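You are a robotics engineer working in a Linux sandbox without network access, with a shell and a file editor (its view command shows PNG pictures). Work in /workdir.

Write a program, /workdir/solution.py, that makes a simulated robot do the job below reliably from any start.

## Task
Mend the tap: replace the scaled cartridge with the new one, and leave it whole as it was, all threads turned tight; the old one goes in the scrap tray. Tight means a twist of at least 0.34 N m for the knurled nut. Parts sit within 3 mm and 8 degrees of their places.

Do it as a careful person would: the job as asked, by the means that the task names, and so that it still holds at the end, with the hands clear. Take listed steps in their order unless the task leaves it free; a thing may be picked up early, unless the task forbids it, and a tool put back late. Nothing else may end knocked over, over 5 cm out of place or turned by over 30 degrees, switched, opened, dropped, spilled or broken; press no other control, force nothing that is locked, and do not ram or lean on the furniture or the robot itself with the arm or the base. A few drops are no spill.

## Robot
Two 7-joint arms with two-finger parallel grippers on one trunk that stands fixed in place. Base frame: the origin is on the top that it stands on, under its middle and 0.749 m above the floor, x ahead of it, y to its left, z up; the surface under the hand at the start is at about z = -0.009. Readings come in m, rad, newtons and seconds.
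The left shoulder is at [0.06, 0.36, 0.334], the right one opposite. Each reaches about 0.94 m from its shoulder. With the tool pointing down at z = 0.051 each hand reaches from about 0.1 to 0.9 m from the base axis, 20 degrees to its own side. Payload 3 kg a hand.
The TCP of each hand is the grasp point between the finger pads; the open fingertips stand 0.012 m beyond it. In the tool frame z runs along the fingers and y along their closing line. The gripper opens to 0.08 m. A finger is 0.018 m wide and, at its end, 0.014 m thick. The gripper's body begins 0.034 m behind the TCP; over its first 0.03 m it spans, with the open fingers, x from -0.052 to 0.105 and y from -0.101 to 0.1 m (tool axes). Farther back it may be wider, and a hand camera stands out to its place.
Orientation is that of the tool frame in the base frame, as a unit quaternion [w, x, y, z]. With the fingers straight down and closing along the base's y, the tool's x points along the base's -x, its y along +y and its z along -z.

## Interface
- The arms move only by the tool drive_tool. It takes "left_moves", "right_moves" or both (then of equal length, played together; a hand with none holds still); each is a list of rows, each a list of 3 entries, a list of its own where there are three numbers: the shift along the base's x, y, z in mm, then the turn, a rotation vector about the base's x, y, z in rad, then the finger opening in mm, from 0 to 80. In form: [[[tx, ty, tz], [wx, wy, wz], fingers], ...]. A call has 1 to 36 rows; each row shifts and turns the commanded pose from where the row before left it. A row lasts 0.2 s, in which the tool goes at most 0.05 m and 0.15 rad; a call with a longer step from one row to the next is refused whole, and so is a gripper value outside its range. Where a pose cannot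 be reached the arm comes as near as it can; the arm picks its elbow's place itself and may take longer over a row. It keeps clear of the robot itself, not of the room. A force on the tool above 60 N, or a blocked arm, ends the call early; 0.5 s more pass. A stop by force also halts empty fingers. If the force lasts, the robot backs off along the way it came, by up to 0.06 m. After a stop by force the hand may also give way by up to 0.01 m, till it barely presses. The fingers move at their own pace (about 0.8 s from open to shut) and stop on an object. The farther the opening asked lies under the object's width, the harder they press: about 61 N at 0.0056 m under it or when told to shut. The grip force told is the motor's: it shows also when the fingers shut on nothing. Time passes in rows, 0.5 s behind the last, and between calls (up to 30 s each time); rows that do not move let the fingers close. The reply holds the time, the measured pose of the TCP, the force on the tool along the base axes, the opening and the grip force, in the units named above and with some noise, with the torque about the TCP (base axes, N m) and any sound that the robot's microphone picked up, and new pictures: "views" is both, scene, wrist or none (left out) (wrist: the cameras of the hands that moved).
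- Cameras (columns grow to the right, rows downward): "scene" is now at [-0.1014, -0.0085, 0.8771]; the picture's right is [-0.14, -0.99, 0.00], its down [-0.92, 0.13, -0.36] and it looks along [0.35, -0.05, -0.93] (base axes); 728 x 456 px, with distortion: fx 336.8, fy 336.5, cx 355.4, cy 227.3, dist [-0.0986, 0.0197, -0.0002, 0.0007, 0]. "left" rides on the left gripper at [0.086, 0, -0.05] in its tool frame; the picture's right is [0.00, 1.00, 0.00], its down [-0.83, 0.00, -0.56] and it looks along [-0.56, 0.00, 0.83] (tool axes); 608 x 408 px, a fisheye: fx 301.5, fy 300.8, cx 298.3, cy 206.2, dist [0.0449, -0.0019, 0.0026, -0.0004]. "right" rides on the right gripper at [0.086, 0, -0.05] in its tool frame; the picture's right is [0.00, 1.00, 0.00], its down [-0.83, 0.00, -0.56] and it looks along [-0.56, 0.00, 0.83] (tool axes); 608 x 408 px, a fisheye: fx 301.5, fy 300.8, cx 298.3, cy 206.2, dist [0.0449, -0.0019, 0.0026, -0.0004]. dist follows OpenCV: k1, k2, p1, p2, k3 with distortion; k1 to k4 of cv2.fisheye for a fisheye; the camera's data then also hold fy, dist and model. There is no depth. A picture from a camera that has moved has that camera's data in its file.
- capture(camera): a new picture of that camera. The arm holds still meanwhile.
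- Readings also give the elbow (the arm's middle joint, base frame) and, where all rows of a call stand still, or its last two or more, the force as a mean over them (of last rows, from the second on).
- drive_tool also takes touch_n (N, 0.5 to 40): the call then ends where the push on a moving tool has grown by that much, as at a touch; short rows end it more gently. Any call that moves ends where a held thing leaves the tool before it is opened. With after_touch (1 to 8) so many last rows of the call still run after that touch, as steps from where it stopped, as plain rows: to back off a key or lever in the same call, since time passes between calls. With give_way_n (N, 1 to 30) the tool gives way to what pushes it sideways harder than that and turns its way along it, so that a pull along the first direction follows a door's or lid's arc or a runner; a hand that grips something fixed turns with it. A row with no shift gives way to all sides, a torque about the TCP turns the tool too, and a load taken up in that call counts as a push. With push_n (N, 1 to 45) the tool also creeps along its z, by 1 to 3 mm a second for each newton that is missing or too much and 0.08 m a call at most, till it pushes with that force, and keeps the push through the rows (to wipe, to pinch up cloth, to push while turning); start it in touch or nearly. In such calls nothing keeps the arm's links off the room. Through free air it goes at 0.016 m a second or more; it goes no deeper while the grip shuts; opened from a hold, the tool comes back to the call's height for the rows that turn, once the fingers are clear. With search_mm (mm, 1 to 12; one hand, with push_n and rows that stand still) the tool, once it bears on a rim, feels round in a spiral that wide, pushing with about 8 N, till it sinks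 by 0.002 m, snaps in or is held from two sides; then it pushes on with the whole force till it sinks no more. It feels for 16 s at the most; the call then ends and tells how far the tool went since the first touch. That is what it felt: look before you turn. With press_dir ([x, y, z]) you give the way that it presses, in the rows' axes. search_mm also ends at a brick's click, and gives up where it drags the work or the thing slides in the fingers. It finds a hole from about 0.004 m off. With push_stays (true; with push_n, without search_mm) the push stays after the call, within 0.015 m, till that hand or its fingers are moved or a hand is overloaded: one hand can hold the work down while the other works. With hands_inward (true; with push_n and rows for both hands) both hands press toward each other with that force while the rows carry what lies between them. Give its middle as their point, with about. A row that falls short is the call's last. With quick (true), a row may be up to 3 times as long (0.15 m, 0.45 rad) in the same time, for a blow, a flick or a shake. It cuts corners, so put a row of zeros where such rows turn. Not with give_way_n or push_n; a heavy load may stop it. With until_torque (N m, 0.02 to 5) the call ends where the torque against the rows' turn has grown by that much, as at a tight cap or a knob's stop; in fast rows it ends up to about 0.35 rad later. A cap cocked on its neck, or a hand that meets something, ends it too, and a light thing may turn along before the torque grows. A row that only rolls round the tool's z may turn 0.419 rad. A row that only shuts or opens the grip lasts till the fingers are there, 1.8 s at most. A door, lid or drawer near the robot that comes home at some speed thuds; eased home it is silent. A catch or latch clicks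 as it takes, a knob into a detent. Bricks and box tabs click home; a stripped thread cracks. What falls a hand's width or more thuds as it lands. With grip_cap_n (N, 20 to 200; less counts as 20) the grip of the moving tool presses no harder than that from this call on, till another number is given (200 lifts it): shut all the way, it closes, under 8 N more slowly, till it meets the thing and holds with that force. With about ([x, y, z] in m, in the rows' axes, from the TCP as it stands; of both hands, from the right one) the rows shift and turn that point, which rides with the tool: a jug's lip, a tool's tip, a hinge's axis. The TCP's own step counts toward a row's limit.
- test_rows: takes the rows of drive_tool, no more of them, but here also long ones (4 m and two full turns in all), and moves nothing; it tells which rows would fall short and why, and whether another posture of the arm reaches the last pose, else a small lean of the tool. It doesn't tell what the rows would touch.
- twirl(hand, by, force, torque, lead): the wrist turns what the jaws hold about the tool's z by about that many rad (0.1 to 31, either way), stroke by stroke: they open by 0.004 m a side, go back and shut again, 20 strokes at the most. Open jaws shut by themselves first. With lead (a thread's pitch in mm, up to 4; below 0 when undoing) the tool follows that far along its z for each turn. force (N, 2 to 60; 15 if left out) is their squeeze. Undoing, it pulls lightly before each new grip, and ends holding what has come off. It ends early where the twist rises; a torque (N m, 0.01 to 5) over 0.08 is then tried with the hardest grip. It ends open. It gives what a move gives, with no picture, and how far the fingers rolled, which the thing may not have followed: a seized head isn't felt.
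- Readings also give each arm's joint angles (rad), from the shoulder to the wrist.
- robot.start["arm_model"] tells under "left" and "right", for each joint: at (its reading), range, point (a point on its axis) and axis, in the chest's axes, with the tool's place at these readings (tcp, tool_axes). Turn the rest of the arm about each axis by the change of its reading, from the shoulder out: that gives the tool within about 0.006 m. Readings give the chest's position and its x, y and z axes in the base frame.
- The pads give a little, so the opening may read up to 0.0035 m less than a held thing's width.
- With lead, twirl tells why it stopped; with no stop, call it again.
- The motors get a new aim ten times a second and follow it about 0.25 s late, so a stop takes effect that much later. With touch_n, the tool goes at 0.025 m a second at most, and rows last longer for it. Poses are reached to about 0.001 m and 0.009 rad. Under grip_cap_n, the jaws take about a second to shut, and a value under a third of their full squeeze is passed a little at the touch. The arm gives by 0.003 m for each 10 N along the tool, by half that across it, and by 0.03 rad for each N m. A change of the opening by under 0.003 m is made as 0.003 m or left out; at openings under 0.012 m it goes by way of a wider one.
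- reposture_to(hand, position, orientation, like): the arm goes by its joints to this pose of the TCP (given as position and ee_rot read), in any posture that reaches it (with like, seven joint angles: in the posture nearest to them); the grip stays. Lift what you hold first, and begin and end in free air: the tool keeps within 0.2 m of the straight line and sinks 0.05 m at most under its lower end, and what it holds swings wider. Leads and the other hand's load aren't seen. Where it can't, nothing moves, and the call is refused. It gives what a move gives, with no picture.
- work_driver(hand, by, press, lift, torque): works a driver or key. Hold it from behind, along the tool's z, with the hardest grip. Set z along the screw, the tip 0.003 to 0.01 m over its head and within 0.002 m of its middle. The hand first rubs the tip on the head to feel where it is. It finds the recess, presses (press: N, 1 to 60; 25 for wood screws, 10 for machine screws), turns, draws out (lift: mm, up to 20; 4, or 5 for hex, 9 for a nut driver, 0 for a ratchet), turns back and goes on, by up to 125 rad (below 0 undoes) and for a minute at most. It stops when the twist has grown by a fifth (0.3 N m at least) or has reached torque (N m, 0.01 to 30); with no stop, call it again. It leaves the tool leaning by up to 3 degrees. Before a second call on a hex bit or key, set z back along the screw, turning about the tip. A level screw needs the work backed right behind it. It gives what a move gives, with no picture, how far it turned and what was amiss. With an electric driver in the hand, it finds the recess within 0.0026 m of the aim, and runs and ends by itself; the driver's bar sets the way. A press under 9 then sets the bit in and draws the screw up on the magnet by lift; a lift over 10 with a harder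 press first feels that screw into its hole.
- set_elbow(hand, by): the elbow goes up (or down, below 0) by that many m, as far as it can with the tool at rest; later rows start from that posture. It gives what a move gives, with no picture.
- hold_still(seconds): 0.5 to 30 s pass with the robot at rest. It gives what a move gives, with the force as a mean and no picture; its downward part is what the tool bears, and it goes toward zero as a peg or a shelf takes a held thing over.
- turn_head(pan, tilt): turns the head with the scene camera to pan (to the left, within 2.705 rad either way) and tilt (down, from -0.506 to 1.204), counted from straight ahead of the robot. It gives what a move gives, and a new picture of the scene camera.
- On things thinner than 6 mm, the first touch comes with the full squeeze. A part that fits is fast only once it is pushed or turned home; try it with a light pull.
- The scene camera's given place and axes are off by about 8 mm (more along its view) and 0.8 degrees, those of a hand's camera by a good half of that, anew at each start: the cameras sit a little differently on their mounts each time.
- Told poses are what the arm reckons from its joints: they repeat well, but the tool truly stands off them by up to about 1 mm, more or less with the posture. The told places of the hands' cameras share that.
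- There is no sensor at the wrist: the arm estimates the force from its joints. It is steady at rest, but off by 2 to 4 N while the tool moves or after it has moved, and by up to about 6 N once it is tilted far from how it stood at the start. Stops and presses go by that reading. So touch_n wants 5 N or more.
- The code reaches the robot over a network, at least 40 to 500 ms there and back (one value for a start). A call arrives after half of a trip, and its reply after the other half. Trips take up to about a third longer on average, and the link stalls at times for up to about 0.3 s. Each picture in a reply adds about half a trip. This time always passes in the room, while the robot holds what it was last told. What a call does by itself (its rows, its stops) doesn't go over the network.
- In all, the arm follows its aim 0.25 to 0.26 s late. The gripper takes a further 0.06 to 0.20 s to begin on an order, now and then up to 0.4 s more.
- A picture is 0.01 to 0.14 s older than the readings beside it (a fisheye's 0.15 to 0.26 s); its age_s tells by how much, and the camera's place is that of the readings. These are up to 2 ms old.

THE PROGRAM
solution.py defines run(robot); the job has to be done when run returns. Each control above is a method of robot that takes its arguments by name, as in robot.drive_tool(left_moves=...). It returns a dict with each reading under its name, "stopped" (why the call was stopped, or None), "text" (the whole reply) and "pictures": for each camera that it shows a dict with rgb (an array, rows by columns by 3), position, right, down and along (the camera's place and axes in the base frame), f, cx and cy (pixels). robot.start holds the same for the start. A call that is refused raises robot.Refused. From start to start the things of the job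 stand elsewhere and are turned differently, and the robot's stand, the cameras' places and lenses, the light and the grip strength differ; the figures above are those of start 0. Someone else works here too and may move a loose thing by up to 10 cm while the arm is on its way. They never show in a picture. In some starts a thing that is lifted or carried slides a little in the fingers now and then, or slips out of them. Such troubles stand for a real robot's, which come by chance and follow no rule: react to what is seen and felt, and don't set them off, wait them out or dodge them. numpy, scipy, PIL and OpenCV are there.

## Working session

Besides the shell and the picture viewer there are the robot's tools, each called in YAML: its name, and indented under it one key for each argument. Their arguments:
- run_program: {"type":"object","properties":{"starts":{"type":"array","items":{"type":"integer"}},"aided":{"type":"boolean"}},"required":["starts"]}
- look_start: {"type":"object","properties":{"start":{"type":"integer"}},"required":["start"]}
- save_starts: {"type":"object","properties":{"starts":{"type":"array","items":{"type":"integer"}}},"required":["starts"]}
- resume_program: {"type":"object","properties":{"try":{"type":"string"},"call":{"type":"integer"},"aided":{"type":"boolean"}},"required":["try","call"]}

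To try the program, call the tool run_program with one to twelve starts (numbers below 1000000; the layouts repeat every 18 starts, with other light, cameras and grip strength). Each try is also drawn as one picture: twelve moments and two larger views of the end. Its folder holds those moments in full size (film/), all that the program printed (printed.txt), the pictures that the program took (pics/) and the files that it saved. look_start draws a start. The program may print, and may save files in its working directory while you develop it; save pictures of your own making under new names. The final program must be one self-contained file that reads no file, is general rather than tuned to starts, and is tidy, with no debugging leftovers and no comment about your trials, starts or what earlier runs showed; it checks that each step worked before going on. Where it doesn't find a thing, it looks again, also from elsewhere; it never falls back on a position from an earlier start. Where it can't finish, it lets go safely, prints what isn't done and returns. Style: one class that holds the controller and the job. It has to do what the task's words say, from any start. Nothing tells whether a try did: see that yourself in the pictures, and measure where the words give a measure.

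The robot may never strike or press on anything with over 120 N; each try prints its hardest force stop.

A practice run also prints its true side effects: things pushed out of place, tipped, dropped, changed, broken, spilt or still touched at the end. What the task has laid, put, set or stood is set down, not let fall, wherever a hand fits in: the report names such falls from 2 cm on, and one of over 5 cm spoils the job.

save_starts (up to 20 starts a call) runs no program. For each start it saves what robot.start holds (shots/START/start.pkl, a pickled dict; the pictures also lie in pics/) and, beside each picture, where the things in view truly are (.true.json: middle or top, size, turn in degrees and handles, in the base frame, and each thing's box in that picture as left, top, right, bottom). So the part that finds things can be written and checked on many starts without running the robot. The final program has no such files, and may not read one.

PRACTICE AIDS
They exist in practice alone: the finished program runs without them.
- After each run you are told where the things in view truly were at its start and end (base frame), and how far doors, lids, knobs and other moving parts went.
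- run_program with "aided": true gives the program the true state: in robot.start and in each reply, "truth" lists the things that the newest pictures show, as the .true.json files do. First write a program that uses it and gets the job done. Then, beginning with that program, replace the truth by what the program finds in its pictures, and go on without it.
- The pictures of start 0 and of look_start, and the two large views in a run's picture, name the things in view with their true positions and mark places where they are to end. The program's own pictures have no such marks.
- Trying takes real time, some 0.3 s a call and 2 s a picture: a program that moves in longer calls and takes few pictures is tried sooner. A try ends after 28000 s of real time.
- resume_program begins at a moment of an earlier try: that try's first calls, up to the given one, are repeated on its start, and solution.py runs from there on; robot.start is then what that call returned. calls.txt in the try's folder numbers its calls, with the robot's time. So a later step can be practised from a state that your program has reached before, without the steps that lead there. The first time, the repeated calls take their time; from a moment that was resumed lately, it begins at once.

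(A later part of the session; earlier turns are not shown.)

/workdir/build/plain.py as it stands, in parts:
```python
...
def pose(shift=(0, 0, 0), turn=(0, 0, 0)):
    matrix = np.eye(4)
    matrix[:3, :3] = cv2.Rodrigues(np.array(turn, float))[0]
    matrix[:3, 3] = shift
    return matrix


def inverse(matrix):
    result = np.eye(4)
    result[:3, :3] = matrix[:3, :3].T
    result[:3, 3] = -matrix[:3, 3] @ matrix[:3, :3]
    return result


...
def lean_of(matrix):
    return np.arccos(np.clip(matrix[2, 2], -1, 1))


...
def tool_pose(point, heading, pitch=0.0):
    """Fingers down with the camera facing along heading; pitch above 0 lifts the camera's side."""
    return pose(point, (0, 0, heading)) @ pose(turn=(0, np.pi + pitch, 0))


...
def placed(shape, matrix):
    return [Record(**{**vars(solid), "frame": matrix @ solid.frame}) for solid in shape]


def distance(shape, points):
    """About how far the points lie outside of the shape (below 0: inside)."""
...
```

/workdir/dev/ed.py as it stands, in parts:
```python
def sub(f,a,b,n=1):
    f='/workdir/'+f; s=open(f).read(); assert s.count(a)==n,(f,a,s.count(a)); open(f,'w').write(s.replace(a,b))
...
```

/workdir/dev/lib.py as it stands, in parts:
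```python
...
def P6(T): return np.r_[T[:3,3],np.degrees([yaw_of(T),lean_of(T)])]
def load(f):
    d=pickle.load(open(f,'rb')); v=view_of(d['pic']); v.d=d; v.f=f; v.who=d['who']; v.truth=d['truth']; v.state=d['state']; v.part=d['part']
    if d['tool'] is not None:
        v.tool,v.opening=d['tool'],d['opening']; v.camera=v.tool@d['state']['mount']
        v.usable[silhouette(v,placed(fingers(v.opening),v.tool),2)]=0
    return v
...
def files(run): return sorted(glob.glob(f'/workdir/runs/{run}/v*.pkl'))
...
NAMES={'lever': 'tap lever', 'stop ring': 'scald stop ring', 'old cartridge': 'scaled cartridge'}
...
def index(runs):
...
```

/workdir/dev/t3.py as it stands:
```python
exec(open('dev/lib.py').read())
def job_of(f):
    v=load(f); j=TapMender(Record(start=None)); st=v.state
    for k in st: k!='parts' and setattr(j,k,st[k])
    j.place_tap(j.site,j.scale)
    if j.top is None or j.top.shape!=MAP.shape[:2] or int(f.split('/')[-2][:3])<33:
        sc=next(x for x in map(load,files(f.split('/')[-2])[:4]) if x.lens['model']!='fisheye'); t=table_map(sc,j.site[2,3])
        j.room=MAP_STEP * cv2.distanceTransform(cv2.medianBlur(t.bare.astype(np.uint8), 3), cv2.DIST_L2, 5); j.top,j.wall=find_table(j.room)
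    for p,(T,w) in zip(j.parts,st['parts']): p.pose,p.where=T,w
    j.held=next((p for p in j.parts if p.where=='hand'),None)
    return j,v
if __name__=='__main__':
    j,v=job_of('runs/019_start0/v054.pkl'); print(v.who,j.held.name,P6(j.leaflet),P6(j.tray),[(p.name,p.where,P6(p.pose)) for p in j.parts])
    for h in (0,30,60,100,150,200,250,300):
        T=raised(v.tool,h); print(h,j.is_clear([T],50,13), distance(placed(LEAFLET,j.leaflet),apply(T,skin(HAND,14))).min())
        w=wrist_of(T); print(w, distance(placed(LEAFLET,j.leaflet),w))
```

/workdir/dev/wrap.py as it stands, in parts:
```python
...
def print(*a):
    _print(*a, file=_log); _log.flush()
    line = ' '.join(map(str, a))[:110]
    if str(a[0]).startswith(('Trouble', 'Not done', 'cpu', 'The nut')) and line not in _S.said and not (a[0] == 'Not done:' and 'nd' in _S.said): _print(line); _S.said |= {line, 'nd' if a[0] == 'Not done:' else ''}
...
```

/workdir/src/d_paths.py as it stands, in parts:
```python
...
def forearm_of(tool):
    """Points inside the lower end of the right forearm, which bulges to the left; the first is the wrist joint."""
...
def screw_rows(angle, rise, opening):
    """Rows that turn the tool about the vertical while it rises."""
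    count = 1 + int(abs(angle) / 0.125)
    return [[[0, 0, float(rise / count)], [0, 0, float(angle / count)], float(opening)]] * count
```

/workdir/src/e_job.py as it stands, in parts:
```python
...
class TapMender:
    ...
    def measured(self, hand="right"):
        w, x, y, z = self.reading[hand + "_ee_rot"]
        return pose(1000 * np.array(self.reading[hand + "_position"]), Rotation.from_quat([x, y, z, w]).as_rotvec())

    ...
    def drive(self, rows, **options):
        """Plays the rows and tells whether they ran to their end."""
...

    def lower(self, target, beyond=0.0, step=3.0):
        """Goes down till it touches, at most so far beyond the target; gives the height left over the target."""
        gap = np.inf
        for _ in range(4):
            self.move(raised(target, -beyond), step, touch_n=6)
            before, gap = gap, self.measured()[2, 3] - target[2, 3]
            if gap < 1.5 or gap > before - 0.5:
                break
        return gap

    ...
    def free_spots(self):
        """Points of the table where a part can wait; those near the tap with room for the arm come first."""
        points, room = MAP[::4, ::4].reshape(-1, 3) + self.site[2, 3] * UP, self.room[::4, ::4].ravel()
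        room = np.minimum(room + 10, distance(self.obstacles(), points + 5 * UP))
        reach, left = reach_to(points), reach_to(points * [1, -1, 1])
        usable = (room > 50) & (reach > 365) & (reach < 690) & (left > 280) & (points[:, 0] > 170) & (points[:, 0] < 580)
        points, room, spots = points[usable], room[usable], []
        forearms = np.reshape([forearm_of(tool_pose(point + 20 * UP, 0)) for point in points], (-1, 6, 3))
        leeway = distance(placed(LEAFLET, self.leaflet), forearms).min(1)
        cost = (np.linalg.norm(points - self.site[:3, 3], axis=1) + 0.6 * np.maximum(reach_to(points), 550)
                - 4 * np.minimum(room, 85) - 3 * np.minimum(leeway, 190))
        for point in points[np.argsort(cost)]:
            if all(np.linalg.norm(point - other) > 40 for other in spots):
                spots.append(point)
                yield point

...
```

View /tmp/a.png

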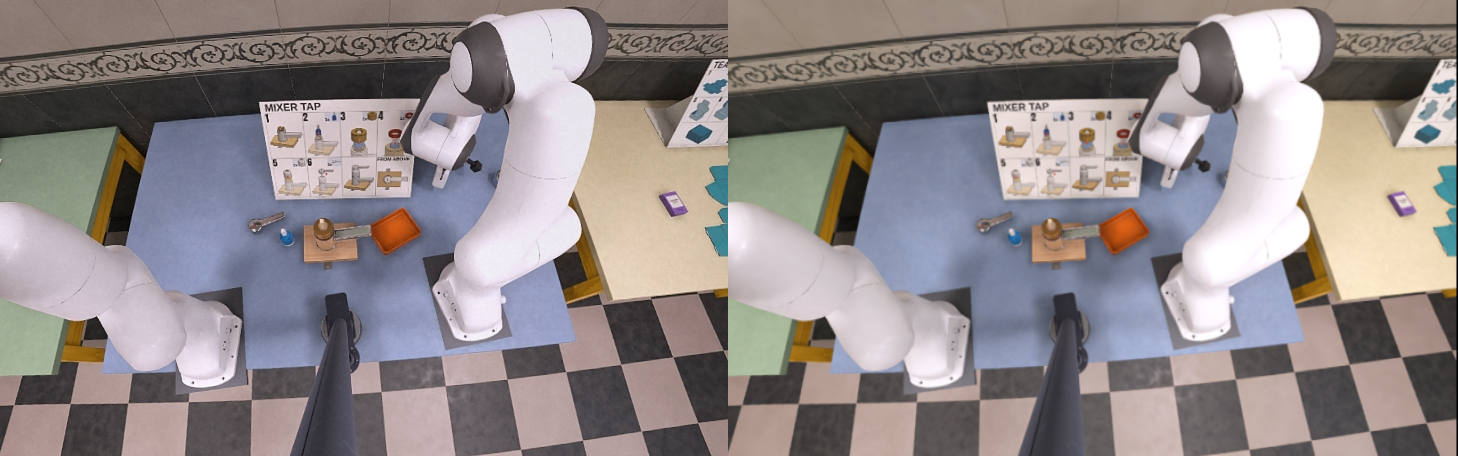

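```bash
cd /workdir && cat dev/park.py; cat > /tmp/e.py <<'E'
exec(open('dev/ed.py').read())
D,J='src/d_paths.py','src/e_job.py'
sub(J,'''        forearms = np.reshape([forearm_of(tool_pose(point + 20 * UP, 0)) for point in points], (-1, 6, 3))
        leeway = distance(placed(LEAFLET, self.leaflet), forearms).min(1)
''','''        leeway = distance(placed(LEAFLET, self.leaflet), points + 200 * UP)
''')
sub(J,'3 * np.minimum(leeway, 190)','5 * np.minimum(leeway, 175)')
E
python3 /tmp/e.py; cat > solution.py <<'E'
def run(robot):
    r=robot.start; print(r['right_position'],r['right_force'])
    r=robot.drive_tool(right_moves=[[[0,0,0],[0,0,0],25.5]]*6,push_n=3,press_dir=[0,0,-1]); print(r['clock'],r['right_position'],r['right_force'],r['stopped'],r.get('heard'))
    r=robot.drive_tool(right_moves=[[[0,0,10],[0,0,0],25.5]]*5); print(r['right_position'],r['right_force'],r['stopped'],r.get('heard'))
E
```

```text
__name__='x'
exec(open('dev/t3.py').read())
RUNS={}
for r in sorted(glob.glob('runs/025_start0')+glob.glob('runs/033*')+glob.glob('runs/035*')): RUNS[int(r.split('start')[1])%18]=r[5:]
def first_job(run):
    f=next(f for f in files(run) if 'approach' in who(f)); return job_of(f)[0]
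def plan(j):
    im=np.zeros(MAP.shape[:2]+(3,),np.uint8); im[j.top>0]=(60,60,90); im[j.room>3]=(90,90,130)
    for h,c in ((200,(120,120,60)),(10,(230,230,230))): im[distance(j.obstacles(),MAP+(j.site[2,3]+h)*UP)<0]=c
    return im
if sys.argv[1:]==['go']:
  ims=[]
  for k in sorted(RUNS):
    j=first_job(RUNS[k]); out=[]
    for p in j.parts[:4]:
        grip=tool_pose(apply(p.pose,p.holds[0][0]*UP),heading_of(p.pose)+np.pi); j.held,j.in_hand,p.where=p,inverse(grip)@p.pose,'hand'; j.grip=Record(in_hand=j.in_hand,width=p.width,square=True)
        t=time.time(); pl=next(j.places(p,'table',j.grip),None)
        if pl is None: out.append(None); continue
        tool=pl@inverse(j.in_hand); j.held=None
        out.append((pl[:2,3].round().astype(int).tolist(),round(distance(j.obstacles(),pl[:3,3]+5*UP)[()]),round(distance(placed(LEAFLET,j.leaflet),forearm_of(tool)).min()),round(time.time()-t,1))); p.pose,p.where=pl,'table'
    print(k,out,len(list(j.free_spots())))
    im=cv2.resize(plan(j)[:235][::-1,::-1],None,fx=1.15,fy=1.15); cv2.putText(im,str(k),(2,14),0,0.5,(255,255,0)); ims.append(im)
  sheet(ims,'/tmp/park.png',4)
```

resume_program:
  try: "041_start48"
  call: 297

```text
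start 48: the program ran to its end; ended at 683 s after 2 calls; force stops 0; side effects: none; picture: runs/043_start48/film.png
truly, at the start (base frame, m): new cartridge middle [0.196, 0.177, 0.034], turned 42.0 degrees; tap lever middle [0.265, -0.001, 0.155], turned -91.0 degrees; dome cover middle [0.265, 0.034, 0.113], turned -91.0 degrees; scrap top [0.295, -0.147, -0.001], turned -68.0 degrees; mixer tap leaflet middle [0.557, -0.111, 0.122], turned -70.0 degrees
truly, at the end (base frame, m): new cartridge middle [0.265, 0.034, 0.119], turned 89.0 degrees; scald stop ring middle [0.266, 0.034, 0.125], turned -101.0 degrees; tap lever middle [0.284, 0.162, 0.012], turned -120.0 degrees; dome cover middle [0.265, 0.034, 0.113], turned -92.0 degrees; scaled cartridge middle [0.291, -0.146, 0.038], turned -100.0 degrees; scrap top [0.295, -0.147, -0.001], turned -68.0 degrees; scrap tray middle [0.295, -0.147, 0.008], turned -68.0 degrees; mixer tap leaflet middle [0.557, -0.111, 0.122], turned -70.0 degrees
[0.2654, 0.0359, 0.1487] [-9.6, -13.9, 47.0]
680.7 [0.2658, 0.0348, 0.149] [0.2, 0.2, 1.7] None None
[0.2655, 0.035, 0.1993] [0.3, 0.5, 1.4] None None
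```

```bash
cd /workdir && grep -n 'leeway' src/e_job.py && grep -n -A16 'def press_dome' src/e_job.py && python3 dev/park.py go
```

```text
603:        leeway = distance(placed(LEAFLET, self.leaflet), points + 200 * UP)
605:                - 4 * np.minimum(room, 85) - 5 * np.minimum(leeway, 175))
697:    def press_dome(self):
698-        """Presses on the dome cover with the fingertips till it snaps home."""
699-        top = self.site[:3, 3] + (self.dome.seat + DOME[-1].z1 * self.scale + FINGERTIP) * UP
700-        self.set_fingers(24 * self.scale)
701-        self.lower(tool_pose(top, heading_of(self.measured())), beyond=2, step=2)
702-        for push in (25, 35, 45):
703-            if "snap" not in self.sounds:
704-                self.drive(screw_rows(0, 0, self.opening) * 8, push_n=push, press_dir=[0, 0, -1])
705-        if "snap" not in self.sounds:
706-            self.lower(self.measured(), beyond=8, step=0.5)
707-        self.rise(50)
708-        if "snap" not in self.sounds:
709-            raise RuntimeError("the dome cover did not snap home")
710-
711-    # ------------------------------------------------------------ the nut
712-
713-    def stroke(self):
0 [([428, -304], 108, 154, 0.0), ([540, -288], 92, 106, 0.0), ([444, -416], 89, 212, 0.1), ([556, -400], 87, 196, 0.0)] 13
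1 [([364, -80], 93, 294, 0.1), ([316, 224], 84, 302, 0.0), ([412, 32], 75, 240, 0.1), ([396, 176], 68, 243, 0.1)] 38
2 [([348, -96], 65, 257, 0.1), ([428, -320], 97, 252, 0.0), ([524, -384], 87, 170, 0.1), ([396, -208], 53, 259, 0.0)] 12
3 [([332, 256], 82, 196, 0.2), ([428, -304], 175, 164, 0.2), ([540, -336], 90, 132, 0.2), ([428, -416], 86, 222, 0.2)] 21
4 [([428, 48], 91, 263, 0.0), ([332, -32], 75, 374, 0.0), ([396, 128], 65, 251, 0.1), ([396, -128], 89, 366, 0.0)] 30
5 [([396, -128], 77, 255, 0.0), ([380, -48], 58, 256, 0.1), ([316, 224], 54, 213, 0.1), ([428, -256], 85, 270, 0.0)] 18
6 [([316, 192], 82, 228, 0.0), ([332, 272], 61, 214, 0.0), ([428, -400], 125, 207, 0.0), ([524, -448], 91, 152, 0.0)] 12
7 [([348, -112], 95, 259, 0.1), ([300, 208], 66, 248, 0.0), ([428, -368], 110, 221, 0.1), ([396, -208], 59, 246, 0.1)] 18
8 [([268, 160], 88, 312, 0.1), ([396, 96], 78, 221, 0.0), ([364, 208], 85, 255, 0.1), ([380, -48], 52, 199, 0.1)] 29
9 [([428, -288], 164, 180, 0.3), ([540, -304], 92, 131, 0.3), ([444, -400], 89, 226, 0.3), ([556, -416], 87, 213, 0.3)] 13
10 [([396, -96], 112, 292, 0.1), ([332, 272], 85, 219, 0.0), ([492, -224], 85, 256, 0.1), ([428, -16], 58, 243, 0.1)] 23
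11 [([300, -64], 87, 250, 0.1), ([396, -208], 96, 243, 0.2), ([508, -240], 91, 164, 0.1), ([428, -320], 91, 258, 0.1)] 20
12 [([300, 176], 78, 216, 0.1), ([364, 256], 81, 186, 0.0), ([412, -256], 78, 253, 0.1), ([428, -368], 96, 255, 0.1)] 19
13 [([268, 160], 85, 268, 0.1), ([348, 144], 55, 219, 0.1), ([332, 256], 87, 233, 0.1), ([428, -384], 180, 165, 0.0)] 27
14 [([316, 224], 84, 327, 0.1), ([428, 32], 76, 228, 0.0), ([380, -80], 69, 232, 0.0), ([396, 224], 57, 278, 0.1)] 23
15 [([332, 208], 83, 209, 0.0), ([412, -496], 178, 135, 0.0), ([524, -512], 86, 89, 0.1), ([348, -592], 88, 208, 0.0)] 11
16 [([332, 112], 83, 308, 0.1), ([412, 32], 91, 249, 0.0), ([396, -96], 76, 226, 0.1), ([300, 208], 79, 357, 0.1)] 36
17 [([284, 112], 86, 259, 0.1), ([172, 96], 61, 350, 0.1), ([316, 208], 80, 225, 0.1), ([348, 144], 50, 214, 0.1)] 37
```

```bash
cd /workdir && cat > /tmp/e.py <<'E'
exec(open('dev/ed.py').read())
D,J='src/d_paths.py','src/e_job.py'
sub(J,'''                self.drive(screw_rows(0, 0, self.opening) * 8, push_n=push, press_dir=[0, 0, -1])
        if "snap" not in self.sounds:
            self.lower(self.measured(), beyond=8, step=0.5)
''','''                self.press(push)
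        if "snap" not in self.sounds:
            self.lower(self.measured(), beyond=8, step=0.5)
        self.press(3)
''')
sub(J,'''    def lower(self, target''','''    def press(self, force):
        self.drive(screw_rows(0, 0, self.opening) * 8, push_n=force, press_dir=[0, 0, -1])

    def lower(self, target''')
E
python3 /tmp/e.py; cat > dev/leaf.py <<'E'
exec(open('dev/lib.py').read())
for run in sorted(glob.glob('runs/'+sys.argv[1])):
    run=run[5:]; F=files(run)
    if len(F)<12: continue
    st=pickle.load(open(F[10],'rb'))['state']; tr=pickle.load(open(F[1],'rb'))['truth'].get('mixer tap leaflet')
    if not tr: continue
    W,D,H=np.array(tr['size'])*1000; L=pose(np.array(tr['centre'])*1000,(0,0,np.radians(tr['yaw']+90)))@pose((-D/2,0,-H/2))
    e=P6(inverse(L)@st['leaflet']); print(run[9:],int(run[9:])%18,'W%.0f'%(W/2),e[[0,1,3]].round().astype(int).tolist(),end='; ')
E
python3 dev/leaf.py '0[34][13589]_*'
```

```text
10 10 W216 [-3, -8, 0]; 11 11 W212 [5, 1, 0]; 12 12 W201 [-7, -12, -2]; 15 15 W211 [-4, 2, 1]; 16 16 W207 [1, 5, 0]; 6 6 W222 [5, -12, 0]; 9 9 W218 [1, 2, 0]; 19 1 W206 [-6, 6, 0]; 20 2 W223 [3, -13, -1]; 21 3 W226 [1, -7, 1]; 22 4 W212 [-6, -2, 0]; 23 5 W204 [7, -2, 0]; 24 6 W222 [1, -8, 0]; 25 7 W212 [3, -4, 0]; 26 8 W198 [1, 6, -1]; 29 11 W212 [3, 22, -4]; 31 13 W201 [-3, 9, 0]; 32 14 W224 [3, -9, 0]; 35 17 W208 [0, 2, 0]; 0 0 W223 [0, 0, 1]; 1 1 W206 [-2, 6, 0]; 10 10 W216 [-3, -8, 0]; 11 11 W212 [5, 1, 0]; 2 2 W223 [5, 5, 1]; 3 3 W226 [1, -7, 1]; 4 4 W212 [-1, 0, 0]; 5 5 W204 [2, -5, 0]; 6 6 W222 [5, -12, 0]; 7 7 W212 [3, -4, 2]; 8 8 W198 [2, 2, 1]; 9 9 W218 [1, -2, 0]; 37 1 W206 [-2, 6, 0]; 38 2 W223 [-4, -9, 1]; 39 3 W226 [-1, 0, 1]; 40 4 W212 [6, -3, 0]; 41 5 W204 [-2, -4, 0]; 42 6 W222 [-2, -3, 0]; 43 7 W212 [2, -8, 0]; 44 8 W198 [6,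 4, -1]; 45 9 W218 [0, 10, 0]; 46 10 W216 [2, -5, 2]; 47 11 W212 [5, -3, 0]; 48 12 W201 [4, -7, 0]; 49 13 W201 [-2, 6, 0]; 50 14 W224 [-5, -11, 0]; 51 15 W211 [-1, 7, 1]; 52 16 W207 [7, -1, 0]; 53 17 W208 [-4, -2, -2]; 55 1 W206 [2, 5, 0]; 56 2 W223 [3, -13, 1]; 57 3 W226 [2, -11, 1]; 58 4 W212 [-3, -3, -2]; 59 5 W204 [9, -7, 0]; 
```

```bash
cd /workdir && cat > /tmp/t.py <<'E'
__name__='x'
exec(open('dev/t3.py').read())
for run in sorted(os.path.basename(r) for r in glob.glob('runs/038_*')):
    I=index([run])
    for i,d in enumerate(I):
        if d['tool'] is None or d['who'][-1]!='carry_over' or 'set_down' not in d['who']: continue
        g=d['state']['grip']; T=d['tool']@g.in_hand; n=NAMES.get(d['part'],d['part'])
        if g.square: continue
        t=d['truth'].get(n,{}); nx=[e['truth'].get(n,{}).get('tilt') for e in I[i+1:i+3] if 'leave' in e['who']]
        print(run,d['f'][-8:-4],d['part'],'w%.0f'%g.width,'pick pitch %.0f'%np.degrees(np.arcsin(g.tool[2,0])),'release %.0f'%np.degrees(np.arcsin(d['tool'][2,0])),'lean %.0f true'%np.degrees(lean_of(T)),t.get('tilt'),'after',nx)
E
python3 /tmp/t.py
```

```text
038_start1 v011 lever w42 pick pitch 43 release -60 lean 81 true 80 after [90, 90]
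038_start1 v071 lever w42 pick pitch 43 release -60 lean 82 true 81 after [0, 0]
038_start10 v034 old cartridge w10 pick pitch 20 release -57 lean 13 true 13 after [0, 0]
038_start11 v070 lever w42 pick pitch 43 release -60 lean 81 true 23 after [90, 90]
038_start2 v017 dome cover w56 pick pitch 43 release -34 lean 14 true 13 after [0, 0]
038_start3 v044 new cartridge w34 pick pitch -11 release 60 lean 18 true 18 after [0, 0]
038_start4 v055 knurled nut w48 pick pitch 43 release -34 lean 103 true 103 after [90, 90]
038_start4 v061 knurled nut w48 pick pitch -32 release 54 lean 4 true 176 after [180, 180]
038_start4 v067 knurled nut w48 pick pitch 43 release -34 lean 103 true 103 after [89, 90]
038_start4 v072 knurled nut w48 pick pitch -32 release 54 lean 4 true 7 after [0, 0]
038_start5 v015 lever w44 pick pitch -0 release 60 lean 124 true 124 after [176, 176]
038_start5 v021 lever w44 pick pitch -20 release 60 lean 96 true 96 after [90, 90]
038_start6 v074 dome cover w51 pick pitch -32 release 57 lean 1 true 1 after [0, 0]
038_start7 v017 dome cover w54 pick pitch -0 release 60 lean 121 true 120 after [91, 90]
038_start7 v022 dome cover w54 pick pitch -32 release 58 lean 1 true 1 after [0, 0]
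038_start7 v044 old cartridge w10 pick pitch 11 release 60 lean 41 true 42 after [90, 90]
038_start7 v049 old cartridge w35 pick pitch 20 release 60 lean 50 true 50 after [90, 90]
038_start7 v054 old cartridge w35 pick pitch 20 release 60 lean 94 true 94 after [90, 90]
038_start7 v061 old cartridge w10 pick pitch -11 release 60 lean 18 true 18 after [0, 0]
038_start7 v077 new cartridge w35 pick pitch -0 release -40 lean 50 true 50 after [90, 90]
038_start7 v083 new cartridge w35 pick pitch 32 release -40 lean 19 true 19 after [5, 0]
038_start7 v114 lever w44 pick pitch -11 release 60 lean 105 true 105 after [176, 176]
038_start7 v120 lever w44 pick pitch 32 release -60 lean 92 true 93 after [0, 0]
038_start8 v028 knurled nut w49 pick pitch 32 release -37 lean 111 true 111 after [90, 90]
038_start8 v033 knurled nut w49 pick pitch -20 release 57 lean 13 true 13 after [0, 0]
038_start9 v024 dome cover w53 pick pitch -0 release 60 lean 120 true 120 after [90, 90]
038_start9 v031 dome cover w53 pick pitch -32 release 58 lean 1 true 1 after [0, 0]
038_start9 v053 old cartridge w34 pick pitch -0 release -40 lean 51 true 50 after [90, 90]
038_start9 v058 old cartridge w10 pick pitch -11 release -52 lean 49 true 49 after [90, 90]
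038_start9 v065 old cartridge w34 pick pitch 32 release 60 lean 61 true 61 after [90, 90]
038_start9 v070 old cartridge w10 pick pitch -11 release 60 lean 18 true 19 after [0, 0]
038_start9 v086 new cartridge w34 pick pitch -20 release -35 lean 76 true 111 after [90]
038_start9 v087 new cartridge w34 pick pitch -20 release -32 lean 100 true 114 after [90, 90]
038_start9 v092 new cartridge w34 pick pitch -0 release 60 lean 30 true 30 after [0, 0]
```

```bash
cd /workdir && ls && cat mk && wc -l src/*.py && cat src/a_geom.py src/b_things.py
```

```text
build
dev
mk
pics
runs
shots
solution.py
src
src_v1
start0
#!/bin/bash
# mk [final | extra.py]
cd /workdir; cat src/*.py > build/plain.py
if [ "$1" = final ]; then cp build/plain.py solution.py; else cat build/plain.py dev/wrap.py $1 > solution.py; fi
python3 -c "import ast;ast.parse(open('solution.py').read())" && wc -l build/plain.py
  226 src/a_geom.py
  125 src/b_things.py
  341 src/c_see.py
   71 src/d_paths.py
  811 src/e_job.py
 1574 total
"""Mends a mixer tap: takes it apart, changes the cartridge and builds it up again.

Lengths are in mm and angles in rad. A pose is a 4 x 4 matrix. Shapes are given
at nominal size, with z up from the part's foot; the true size is measured.
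"""
import itertools
from types import SimpleNamespace as Record

import cv2
import numpy as np
from scipy.spatial import KDTree
from scipy.spatial.transform import Rotation

UP = np.array([0.0, 0.0, 1.0])


# ---------------------------------------------------------------- poses

def pose(shift=(0, 0, 0), turn=(0, 0, 0)):
    matrix = np.eye(4)
    matrix[:3, :3] = cv2.Rodrigues(np.array(turn, float))[0]
    matrix[:3, 3] = shift
    return matrix


def inverse(matrix):
    result = np.eye(4)
    result[:3, :3] = matrix[:3, :3].T
    result[:3, 3] = -matrix[:3, 3] @ matrix[:3, :3]
    return result


def apply(matrix, points):
    return np.asarray(points, float) @ matrix[:3, :3].T + matrix[:3, 3]


def shifted(matrix, shift):
    return pose(shift) @ matrix


def raised(matrix, height):
    return shifted(matrix, (0, 0, height))


def turned(matrix, turn, about=None):
    """The pose turned by a rotation vector in base axes, about a point or its own origin."""
    about = matrix[:3, 3] if about is None else np.asarray(about, float)
    return pose(about, turn) @ pose(-about) @ matrix


def turn_between(first, second):
    return Rotation.from_matrix(second[:3, :3] @ first[:3, :3].T).as_rotvec()


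def unit(vectors):
    return vectors / np.maximum(np.linalg.norm(vectors, axis=-1, keepdims=True), 1e-9)


def grid(*axes):
    return np.stack(np.meshgrid(*axes, indexing="ij"), -1)


def wrapped(angle, period=2 * np.pi):
    return (angle + period / 2) % period - period / 2


def yaw_of(matrix):
    return np.arctan2(matrix[1, 0], matrix[0, 0])


def lean_of(matrix):
    return np.arccos(np.clip(matrix[2, 2], -1, 1))


def apart(first, second):
    return np.linalg.norm(first[:3, 3] - second[:3, 3])


def aside(point, matrix):
    """How far a point lies from the vertical through a pose."""
    return np.hypot(*(point[:2] - matrix[:2, 3]))


def tool_pose(point, heading, pitch=0.0):
    """Fingers down with the camera facing along heading; pitch above 0 lifts the camera's side."""
    return pose(point, (0, 0, heading)) @ pose(turn=(0, np.pi + pitch, 0))


def heading_of(tool):
    return np.arctan2(-tool[0, 1], tool[1, 1])


# ---------------------------------------------------------------- shapes

def cone(z0, z1, r0, r1=None, bore=0.0, lines="side low high", at=(0, 0)):
    """A round solid; lines names those of its edges that show in a picture."""
    return Record(round=True, z0=z0, z1=z1, r0=r0, r1=r0 if r1 is None else r1, bore=bore,
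                  lines=lines, frame=pose((*at, 0)))


def block(x, y, z, lines="side low high", taper=0.0, frame=None):
    """A box over three ranges, whose top may be narrower by taper on each side."""
    low, high = np.array([x, y, z], float).T
    return Record(round=False, low=low, high=high, taper=taper, lines=lines,
                  frame=pose() if frame is None else frame)


def scaled(shape, scale):
    result = []
    for solid in shape:
        lengths = {name: value * scale for name, value in vars(solid).items() if name not in ("round", "lines", "frame")}
        frame = shifted(solid.frame, (scale - 1) * solid.frame[:3, 3])
        result.append(Record(round=solid.round, lines=solid.lines, frame=frame, **lengths))
    return result


def placed(shape, matrix):
    return [Record(**{**vars(solid), "frame": matrix @ solid.frame}) for solid in shape]


def distance(shape, points):
    """About how far the points lie outside of the shape (below 0: inside)."""
    nearest = np.full(points.shape[:-1], np.inf)
    for solid in shape:
        local = apply(inverse(solid.frame), points)
        if solid.round:
            radius, z = np.hypot(local[..., 0], local[..., 1]), local[..., 2]
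            slope = (solid.r1 - solid.r0) / (solid.z1 - solid.z0)
            wall = (radius - solid.r0 - slope * (z - solid.z0)) / np.hypot(1, slope)
            across = np.maximum(radius - max(solid.r0, solid.r1), solid.bore - radius if solid.bore else -np.inf)
            beyond = np.stack([across, np.maximum(solid.z0 - z, z - solid.z1)], -1)
        else:
            wall = -np.inf
            beyond = np.maximum(solid.low - local, local - solid.high)
            if solid.taper:
                share = (local[..., 2:] - solid.low[2]) / (solid.high[2] - solid.low[2])
                beyond[..., :2] += solid.taper * np.clip(share, 0, 1)
        gap = np.linalg.norm(np.maximum(beyond, 0), axis=-1) + np.minimum(beyond.max(-1), 0)
        nearest = np.minimum(nearest, np.maximum(gap, wall))
    return nearest


def segment(start, end, count):
    share = (np.arange(count)[:, None] + 0.75) / (count + 0.5)
    start, end = np.asarray(start, float), np.asarray(end, float)
    return start + share * (end - start), np.tile(unit(end - start), (count, 1))


def circle(radius, z, count):
    angle = (np.arange(count) + 0.5) * 2 * np.pi / count
    cos, sin = np.cos(angle), np.sin(angle)
    return np.c_[radius * cos, radius * sin, np.full(count, z)], np.c_[-sin, cos, np.zeros(count)]


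def corners(solid, count=24):
    """The lower and the upper rim of a solid, in its own frame."""
    if solid.round:
        return circle(solid.r0, solid.z0, count)[0], circle(solid.r1, solid.z1, count)[0]
    (x0, y0, z0), (x1, y1, z1), t = solid.low, solid.high, solid.taper
    return (np.array([[x0, y0, z0], [x1, y0, z0], [x1, y1, z0], [x0, y1, z0]]),
            np.array([[x0 + t, y0 + t, z1], [x1 - t, y0 + t, z1], [x1 - t, y1 - t, z1], [x0 + t, y1 - t, z1]]))


def skin(shape, spacing=9.0):
    """Points spread over the shape's surface."""
    points = []
    for solid in shape:
        if solid.round:
            levels = np.linspace((solid.r0, solid.z0), (solid.r1, solid.z1), 2 + int((solid.z1 - solid.z0) / spacing))
            local = np.concatenate([circle(r, z, 4 + int(6 * r / spacing))[0] for r, z in levels])
        else:
            local = grid(*(np.linspace(a, b, 2 + int((b - a) / spacing)) for a, b in zip(solid.low, solid.high)))
            local = local[((local == solid.low) | (local == solid.high)).any(-1)]
        points.append(apply(solid.frame, local))
    return np.concatenate(points)


def grounded(shape, matrix):
    """The pose raised or lowered till the shape rests on the plane z = 0."""
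    return raised(matrix, -apply(matrix, skin(shape, 4))[:, 2].min())


def samples_on(length):
    return int(np.clip(length / 2.5, 2, 40))


def outline(shape, eye):
    """Points on the shape's edges and on its contour as seen from eye, with their tangents."""
    points, tangents = [], []
    for solid in shape:
        lines = []
        if solid.round:
            rims = (("low", solid.r0, solid.z0), ("high", solid.r1, solid.z1),
                    ("under", solid.bore, solid.z0), ("mouth", solid.bore, solid.z1))
            lines += [circle(r, z, 8 + samples_on(6 * r)) for name, r, z in rims if name in solid.lines]
            if "side" in solid.lines:
                x, y, z = apply(inverse(solid.frame), eye)
                slope = (solid.r1 - solid.r0) / (solid.z1 - solid.z0)
                reach = (solid.r0 + slope * (z - solid.z0)) / max(np.hypot(x, y), 1e-6)
                for side in (-1, 1) if abs(reach) < 1 else ():
                    angle = np.arctan2(y, x) + side * np.arccos(reach)
                    way = np.array([np.cos(angle), np.sin(angle)])
                    lines.append(segment([*(solid.r0 * way), solid.z0], [*(solid.r1 * way), solid.z1],
                                         samples_on(solid.z1 - solid.z0)))
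        else:
            low, high = corners(solid)
            pairs = {"side": zip(low, high), "low": zip(low, np.roll(low, 1, 0)),
                     "high": zip(high, np.roll(high, 1, 0))}
            for name in solid.lines.split():
                lines += [segment(a, b, samples_on(np.linalg.norm(b - a))) for a, b in pairs[name]]
        points += [apply(solid.frame, line[0]) for line in lines]
        tangents += [line[1] @ solid.frame[:3, :3].T for line in lines]
    return np.concatenate(points), np.concatenate(tangents)


def hidden(shape, points, eye):
    """Which of the points the shape hides from eye."""
    if not len(points):
        return np.zeros(0, bool)
    steps = np.cumsum(np.geomspace(0.9, 14, 48))[:, None]
    rays = points[:, None] + unit(eye - points)[:, None] * steps
    middle = rays.mean(0)
    span = np.linalg.norm(rays - middle, axis=-1).max()
    return distance([solid for solid in shape if distance([solid], middle).min() < span], rays).min(1) < -0.25


# ---------------------------------------------------------------- the things

BOARD = [block((-62.4, 82.1), (-53, 53), (0.5, 18.9)), block((-3, 23), (-75, 75), (0, 4), "")]
BODY = [cone(18.9, 93.2, 25.6, lines="side"), cone(93.2, 105.3, 20.15, bore=17.2, lines=""),
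        block((20, 132.1), (-15.6, 15.6), (36, 56.6), "high", frame=pose(turn=(0, -0.185, 0)))]
CARTRIDGE = [cone(8.7, 35.7, 16.55, lines="side high"), cone(35.7, 48.4, 11.5, lines="side high"), cone(0.3, 8.7, 16.55),
             block((-4.92, 4.92), (-4.92, 4.92), (48.9, 74.1), "side low"),
             block((-4.92, 4.92), (-4.92, 4.92), (74.1, 77.4), "side high", taper=1.4),
             block((-3.35, 3.35), (-19.5, 19.5), (16.3, 23.8))]
NUT = [cone(0, 23.5, 23.27, bore=20.3, lines="side low under"), cone(23.5, 27.15, 23.27, bore=11.9, lines="high mouth")]
RING = [cone(1.4, 7.7, 16.8, bore=11.6, lines="side low high mouth under")]
DOME = [cone(0, 30.7, 25.8, bore=23.8, lines="side low under"), cone(30.7, 35.5, 25.8, 24.6, 22, "side"),
        cone(35.5, 39.8, 24.6, 22.4, 13.1, "side"), cone(39.8, 43, 22.4, 19.5, 13.1, "side"),
        cone(43, 45.6, 19.5, 15.3, 13.1, "side mouth")]
LEVER = [cone(0, 22.5, 21.07, lines="side high"), cone(22.5, 25.5, 21.07, 14.9, lines="side"),
         cone(25.5, 27.5, 14.9, 5, lines=""), cone(0, 1, 19.3, lines="low"), block((-5, 5), (-5, 5), (0, 1), "low"),
         block((18, 90.3), (-9.7, 9.7), (16.6, 20.8), "low high", frame=pose(turn=(0, -0.128, 0)))]
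WHOLE_TAP = BOARD + BODY + placed(DOME, pose(93.1 * UP)) + placed(LEVER, pose(140.6 * UP, (0, 0.03, 0)))
OPEN_TAP = (BOARD + BODY + placed(CARTRIDGE, pose(82.3 * UP)) + placed(NUT, pose(95.4 * UP))
            + placed(RING, pose(122.6 * UP)))
TRAY_RIM = [block((-62.5, 62.5), (-48, 48), (0, 27), "high")]
TRAY = [block((-66, 66), y, (0, 29)) for y in ((-51, -43), (43, 51))]
TRAY += [block(x, (-51, 51), (0, 29)) for x in ((-66, -57), (57, 66))]
TRAY_SPOTS = [(x, y, 4) for x in (0, 25, -25) for y in (0, 13, -13)]
LEAFLET = [block((-7, 60), (-250, 250), (0, 350), frame=pose(turn=(0, 0.56, 0))),
           block((120, 230), (-250, 250), (0, 200))]
WALL = [block((0, 200), (-900, 900), (0, 900))]
ROBOT = [cone(0, 90, 58), block((-40, 65), (-30, 30), (60, 140)), *placed([cone(0, 500, 40)], pose(turn=(0, -0.1, 0))),
         block((-100, 150), (250, 470), (0, 15)), cone(0, 400, 85, at=(60, 360)),
         block((-100, 150), (-470, -250), (0, 15)), cone(0, 400, 85, at=(60, -360))]

STEM_TOP = 159.7
THREAD_PITCH = 1.5
THREAD_LENGTH = 5.0
TIGHT = 0.34

SHOULDER = np.array([60.0, -360.0, 334.0])
CAMERA_MOUNT = pose((86.2, 0.25, -50.65), (0, -0.5977, 0)) @ pose(turn=(0, 0, np.pi / 2))
FINGERTIP = 12.0
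PALM = 34.5
HAND = [block((-31, 31), (-101, 101), (-100, -PALM)), block((31, 105), (-17, 17), (-90, -PALM)),
        block((-52, -31), (-25, 25), (-90, -PALM)), cone(-270, -100, 55)]
HAND_SKIN = skin(HAND, 14)
FOREARM = grid((0, 60, 120), (0, 75)).reshape(-1, 2)
PITCHES = (0, 0.2, -0.2, 0.35, -0.35, 0.55, -0.55, 0.75, -0.75)
TILTS = np.array([tool_pose((0, 0, 0), 0, step / 20) for step in range(-21, 22)])


def dip_of(pitch):
    """How much deeper the fingers' corners reach when the tool is pitched."""
    return FINGERTIP * (np.cos(pitch) - 1) + 9 * abs(np.sin(pitch))


def fingers(opening):
    half = opening / 2
    one = [block((-9, 9), (half, half + 14), (-6, FINGERTIP)), block((-10, 10), (half + 8, half + 21), (-15, -6)),
           block((-11, 11), (half + 12, half + 30), (-PALM, -15))]
    return one + placed(one, pose(turn=(0, 0, np.pi)))


def pad_edges(opening):
    """The edges of the dark finger pads that stand out in every picture of the hand's camera."""
    lines = (segment((9, 9, -4), (9, 9, 7), 8), segment((9, 2, 9.3), (9, 7, 9.3), 4),
             segment((-9, 2, -5.25), (-9, 6, -5.25), 4))
    points, tangents = (np.concatenate(column) for column in zip(*lines))
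    points[:, 1] += opening / 2
    return np.r_[points, points * [1, -1, 1]], np.r_[tangents, tangents * [1, -1, 1]]


def parts_at(scale):
    """The loose parts at their true size.

    seat is the height of a part's foot in the tap. holds are the height and the
    width at which it is gripped: the first when it stands, the others when it
    has tumbled. warmth is the range of its colour, rests are its poses on the
    ground. period is the turn after which it looks the same (0: any turn), spins
    are the hand's headings on it, seatings the turns in which it fits the tap,
    and twists the further turns to try there, one at each attempt.
    """
    def part(name, shape, seat, height, width, waists, warmth, leans=(), squeeze=200, push=8, period=0,
             spins=range(0, 360, 10), seatings=(0,), twists=(0,)):
        shape = scaled(shape, scale)
        middle = skin(shape)[:, 2].max() / 2 * UP
        rests = [pose()] + [grounded(shape, pose(turn=(0, lean, 0)) @ pose(-middle)) for lean in np.radians(leans)]
        return Record(name=name, shape=shape, skin=skin(shape, 6), seat=seat * scale, width=width * scale,
                      middle=middle, warmth=warmth, holds=[(height, width * scale), *np.multiply(waists, scale)],
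                      rests=rests, squeeze=squeeze, push=push, period=np.radians(period), spins=np.radians(spins),
                      seatings=np.radians(seatings), twists=itertools.cycle(np.radians(twists)))

    def under_palm(seat):
        return (STEM_TOP - seat) * scale - PALM + 1.2

    def cartridge(name, warmth):
        return part(name, CARTRIDGE, 82.3, 48.5 * scale + FINGERTIP + 2.5, 9.7, [(31, 33.1), (60, 9.7)], warmth,
                    leans=(90, 79, 103), push=10, period=180, spins=(0, 90, 180, 270), seatings=(0, 180),
                    twists=(0, 6, -6, 90))

    return (part("lever", LEVER, 140.6, 15.5 * scale, 42.1, [(11, 42.1)], (-0.4, 0.3), leans=[184], push=12,
                 period=360, spins=(180, 150, 210, 0, 30, 330), twists=(-1, 3, -5)),
            part("dome cover", DOME, 93.1, under_palm(93.1), 51.6, [(18, 51.6)], (-0.4, 0.25), leans=(90, 180),
                 squeeze=20, push=16),
            part("stop ring", RING, 122.6, FINGERTIP + 1.3, 32.8, [(4.5, 32.8)], (0.35, 2), squeeze=20),
            part("knurled nut", NUT, 95.4, under_palm(95.4 + THREAD_LENGTH), 46.5, [(13.5, 46.5)], (0.25, 2),
                 leans=(90, 180), seatings=range(0, 360, 20)),
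            cartridge("old cartridge", (0.12, 0.8)), cartridge("new cartridge", (-2, -0.05)))


def middle_of(part):
    return apply(part.pose, part.middle)


def is_upright(part):
    return lean_of(part.pose) < 0.15


def facing_of(part):
    """The direction in which a part leans, or else its turn about the vertical."""
    x, y, _ = part.pose[:3, 2]
    return np.arctan2(y, x) if np.hypot(x, y) > 0.15 else heading_of(part.pose)


def gap_for(width):
    return min(width + 24, 80)
```

```bash
cd /workdir && cat src/d_paths.py
```

```text
# ---------------------------------------------------------------- paths

def forearm_of(tool):
    """Points inside the lower end of the right forearm, which bulges to the left; the first is the wrist joint."""
    axis = tool[:3, 2]
    flange = tool[:3, 3] - 207 * axis
    upward = unit(SHOULDER + 800 * UP - flange)
    left = unit(np.cross(axis, upward))
    left *= np.sign(left @ np.cross(upward, UP))
    return flange + 88 * np.cross(left, axis) + FOREARM @ [upward, left]


def wrist_of(tool):
    return forearm_of(tool)[0]


def reach_to(points):
    return np.linalg.norm((points - SHOULDER)[..., :2], axis=-1)


def bearing_of(point):
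    return np.arctan2(point[1] - SHOULDER[1], point[0] - SHOULDER[0])


def easy_heading(point):
    """The heading at which the right wrist is in the middle of its range."""
    return bearing_of(point) + np.pi / 4


def roll_of(tool):
    return wrapped(heading_of(tool) - easy_heading(wrist_of(tool)))


def within_reach(tool, spare=10.0):
    span = np.linalg.norm(wrist_of(tool) - SHOULDER)
    return 175 + spare < span < 735 - spare and abs(roll_of(tool)) < 2.75 - spare / 200 and tool[2, 2] < -0.45


def line(start, end, step=35.0):
    """The poses of a straight move; the heading goes round the way that the wrist allows."""
    first, last = (easy_heading(wrist_of(tool)) + roll_of(tool) for tool in (start, end))
    level = turned(start, -first * UP)
    lean, shift = turn_between(level, turned(end, -last * UP)), end[:3, 3] - start[:3, 3]
    count = 1 + int(max(np.linalg.norm(shift) / step, (np.linalg.norm(lean) + abs(last - first)) / 0.145))
    return [shifted(turned(turned(level, share * lean), (first + share * (last - first)) * UP), share * shift)
            for share in np.linspace(0, 1, count + 1)]


def path_through(poses, step=35.0):
    return [each for start, end in zip(poses, poses[1:]) if not np.allclose(start, end) for each in line(start, end, step)]


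def stance(part, in_hand, lean=0.0):
    """The pose near the origin, nearest to that lean, in which the hand can hold the part on or just over the ground."""
    ups = TILTS[:, 2, :3]
    foot, hand = (apply(in_hand, part.skin) @ ups.T).min(0), (HAND_SKIN @ ups.T).min(0) - 5.5
    best = np.argmin(np.abs(np.arccos(np.clip(ups @ in_hand[:3, 2], -1, 1)) - lean) + np.pi * (foot - hand > 14))
    return raised(TILTS[best], -min(foot[best], hand[best])) @ in_hand


def rows_of(path, opening):
    return [[(end[:3, 3] - start[:3, 3]).tolist(), turn_between(start, end).tolist(), float(opening)]
            for start, end in zip(path, path[1:])]


def screw_rows(angle, rise, opening):
    """Rows that turn the tool about the vertical while it rises."""
    count = 1 + int(abs(angle) / 0.125)
    return [[[0, 0, float(rise / count)], [0, 0, float(angle / count)], float(opening)]] * count
```

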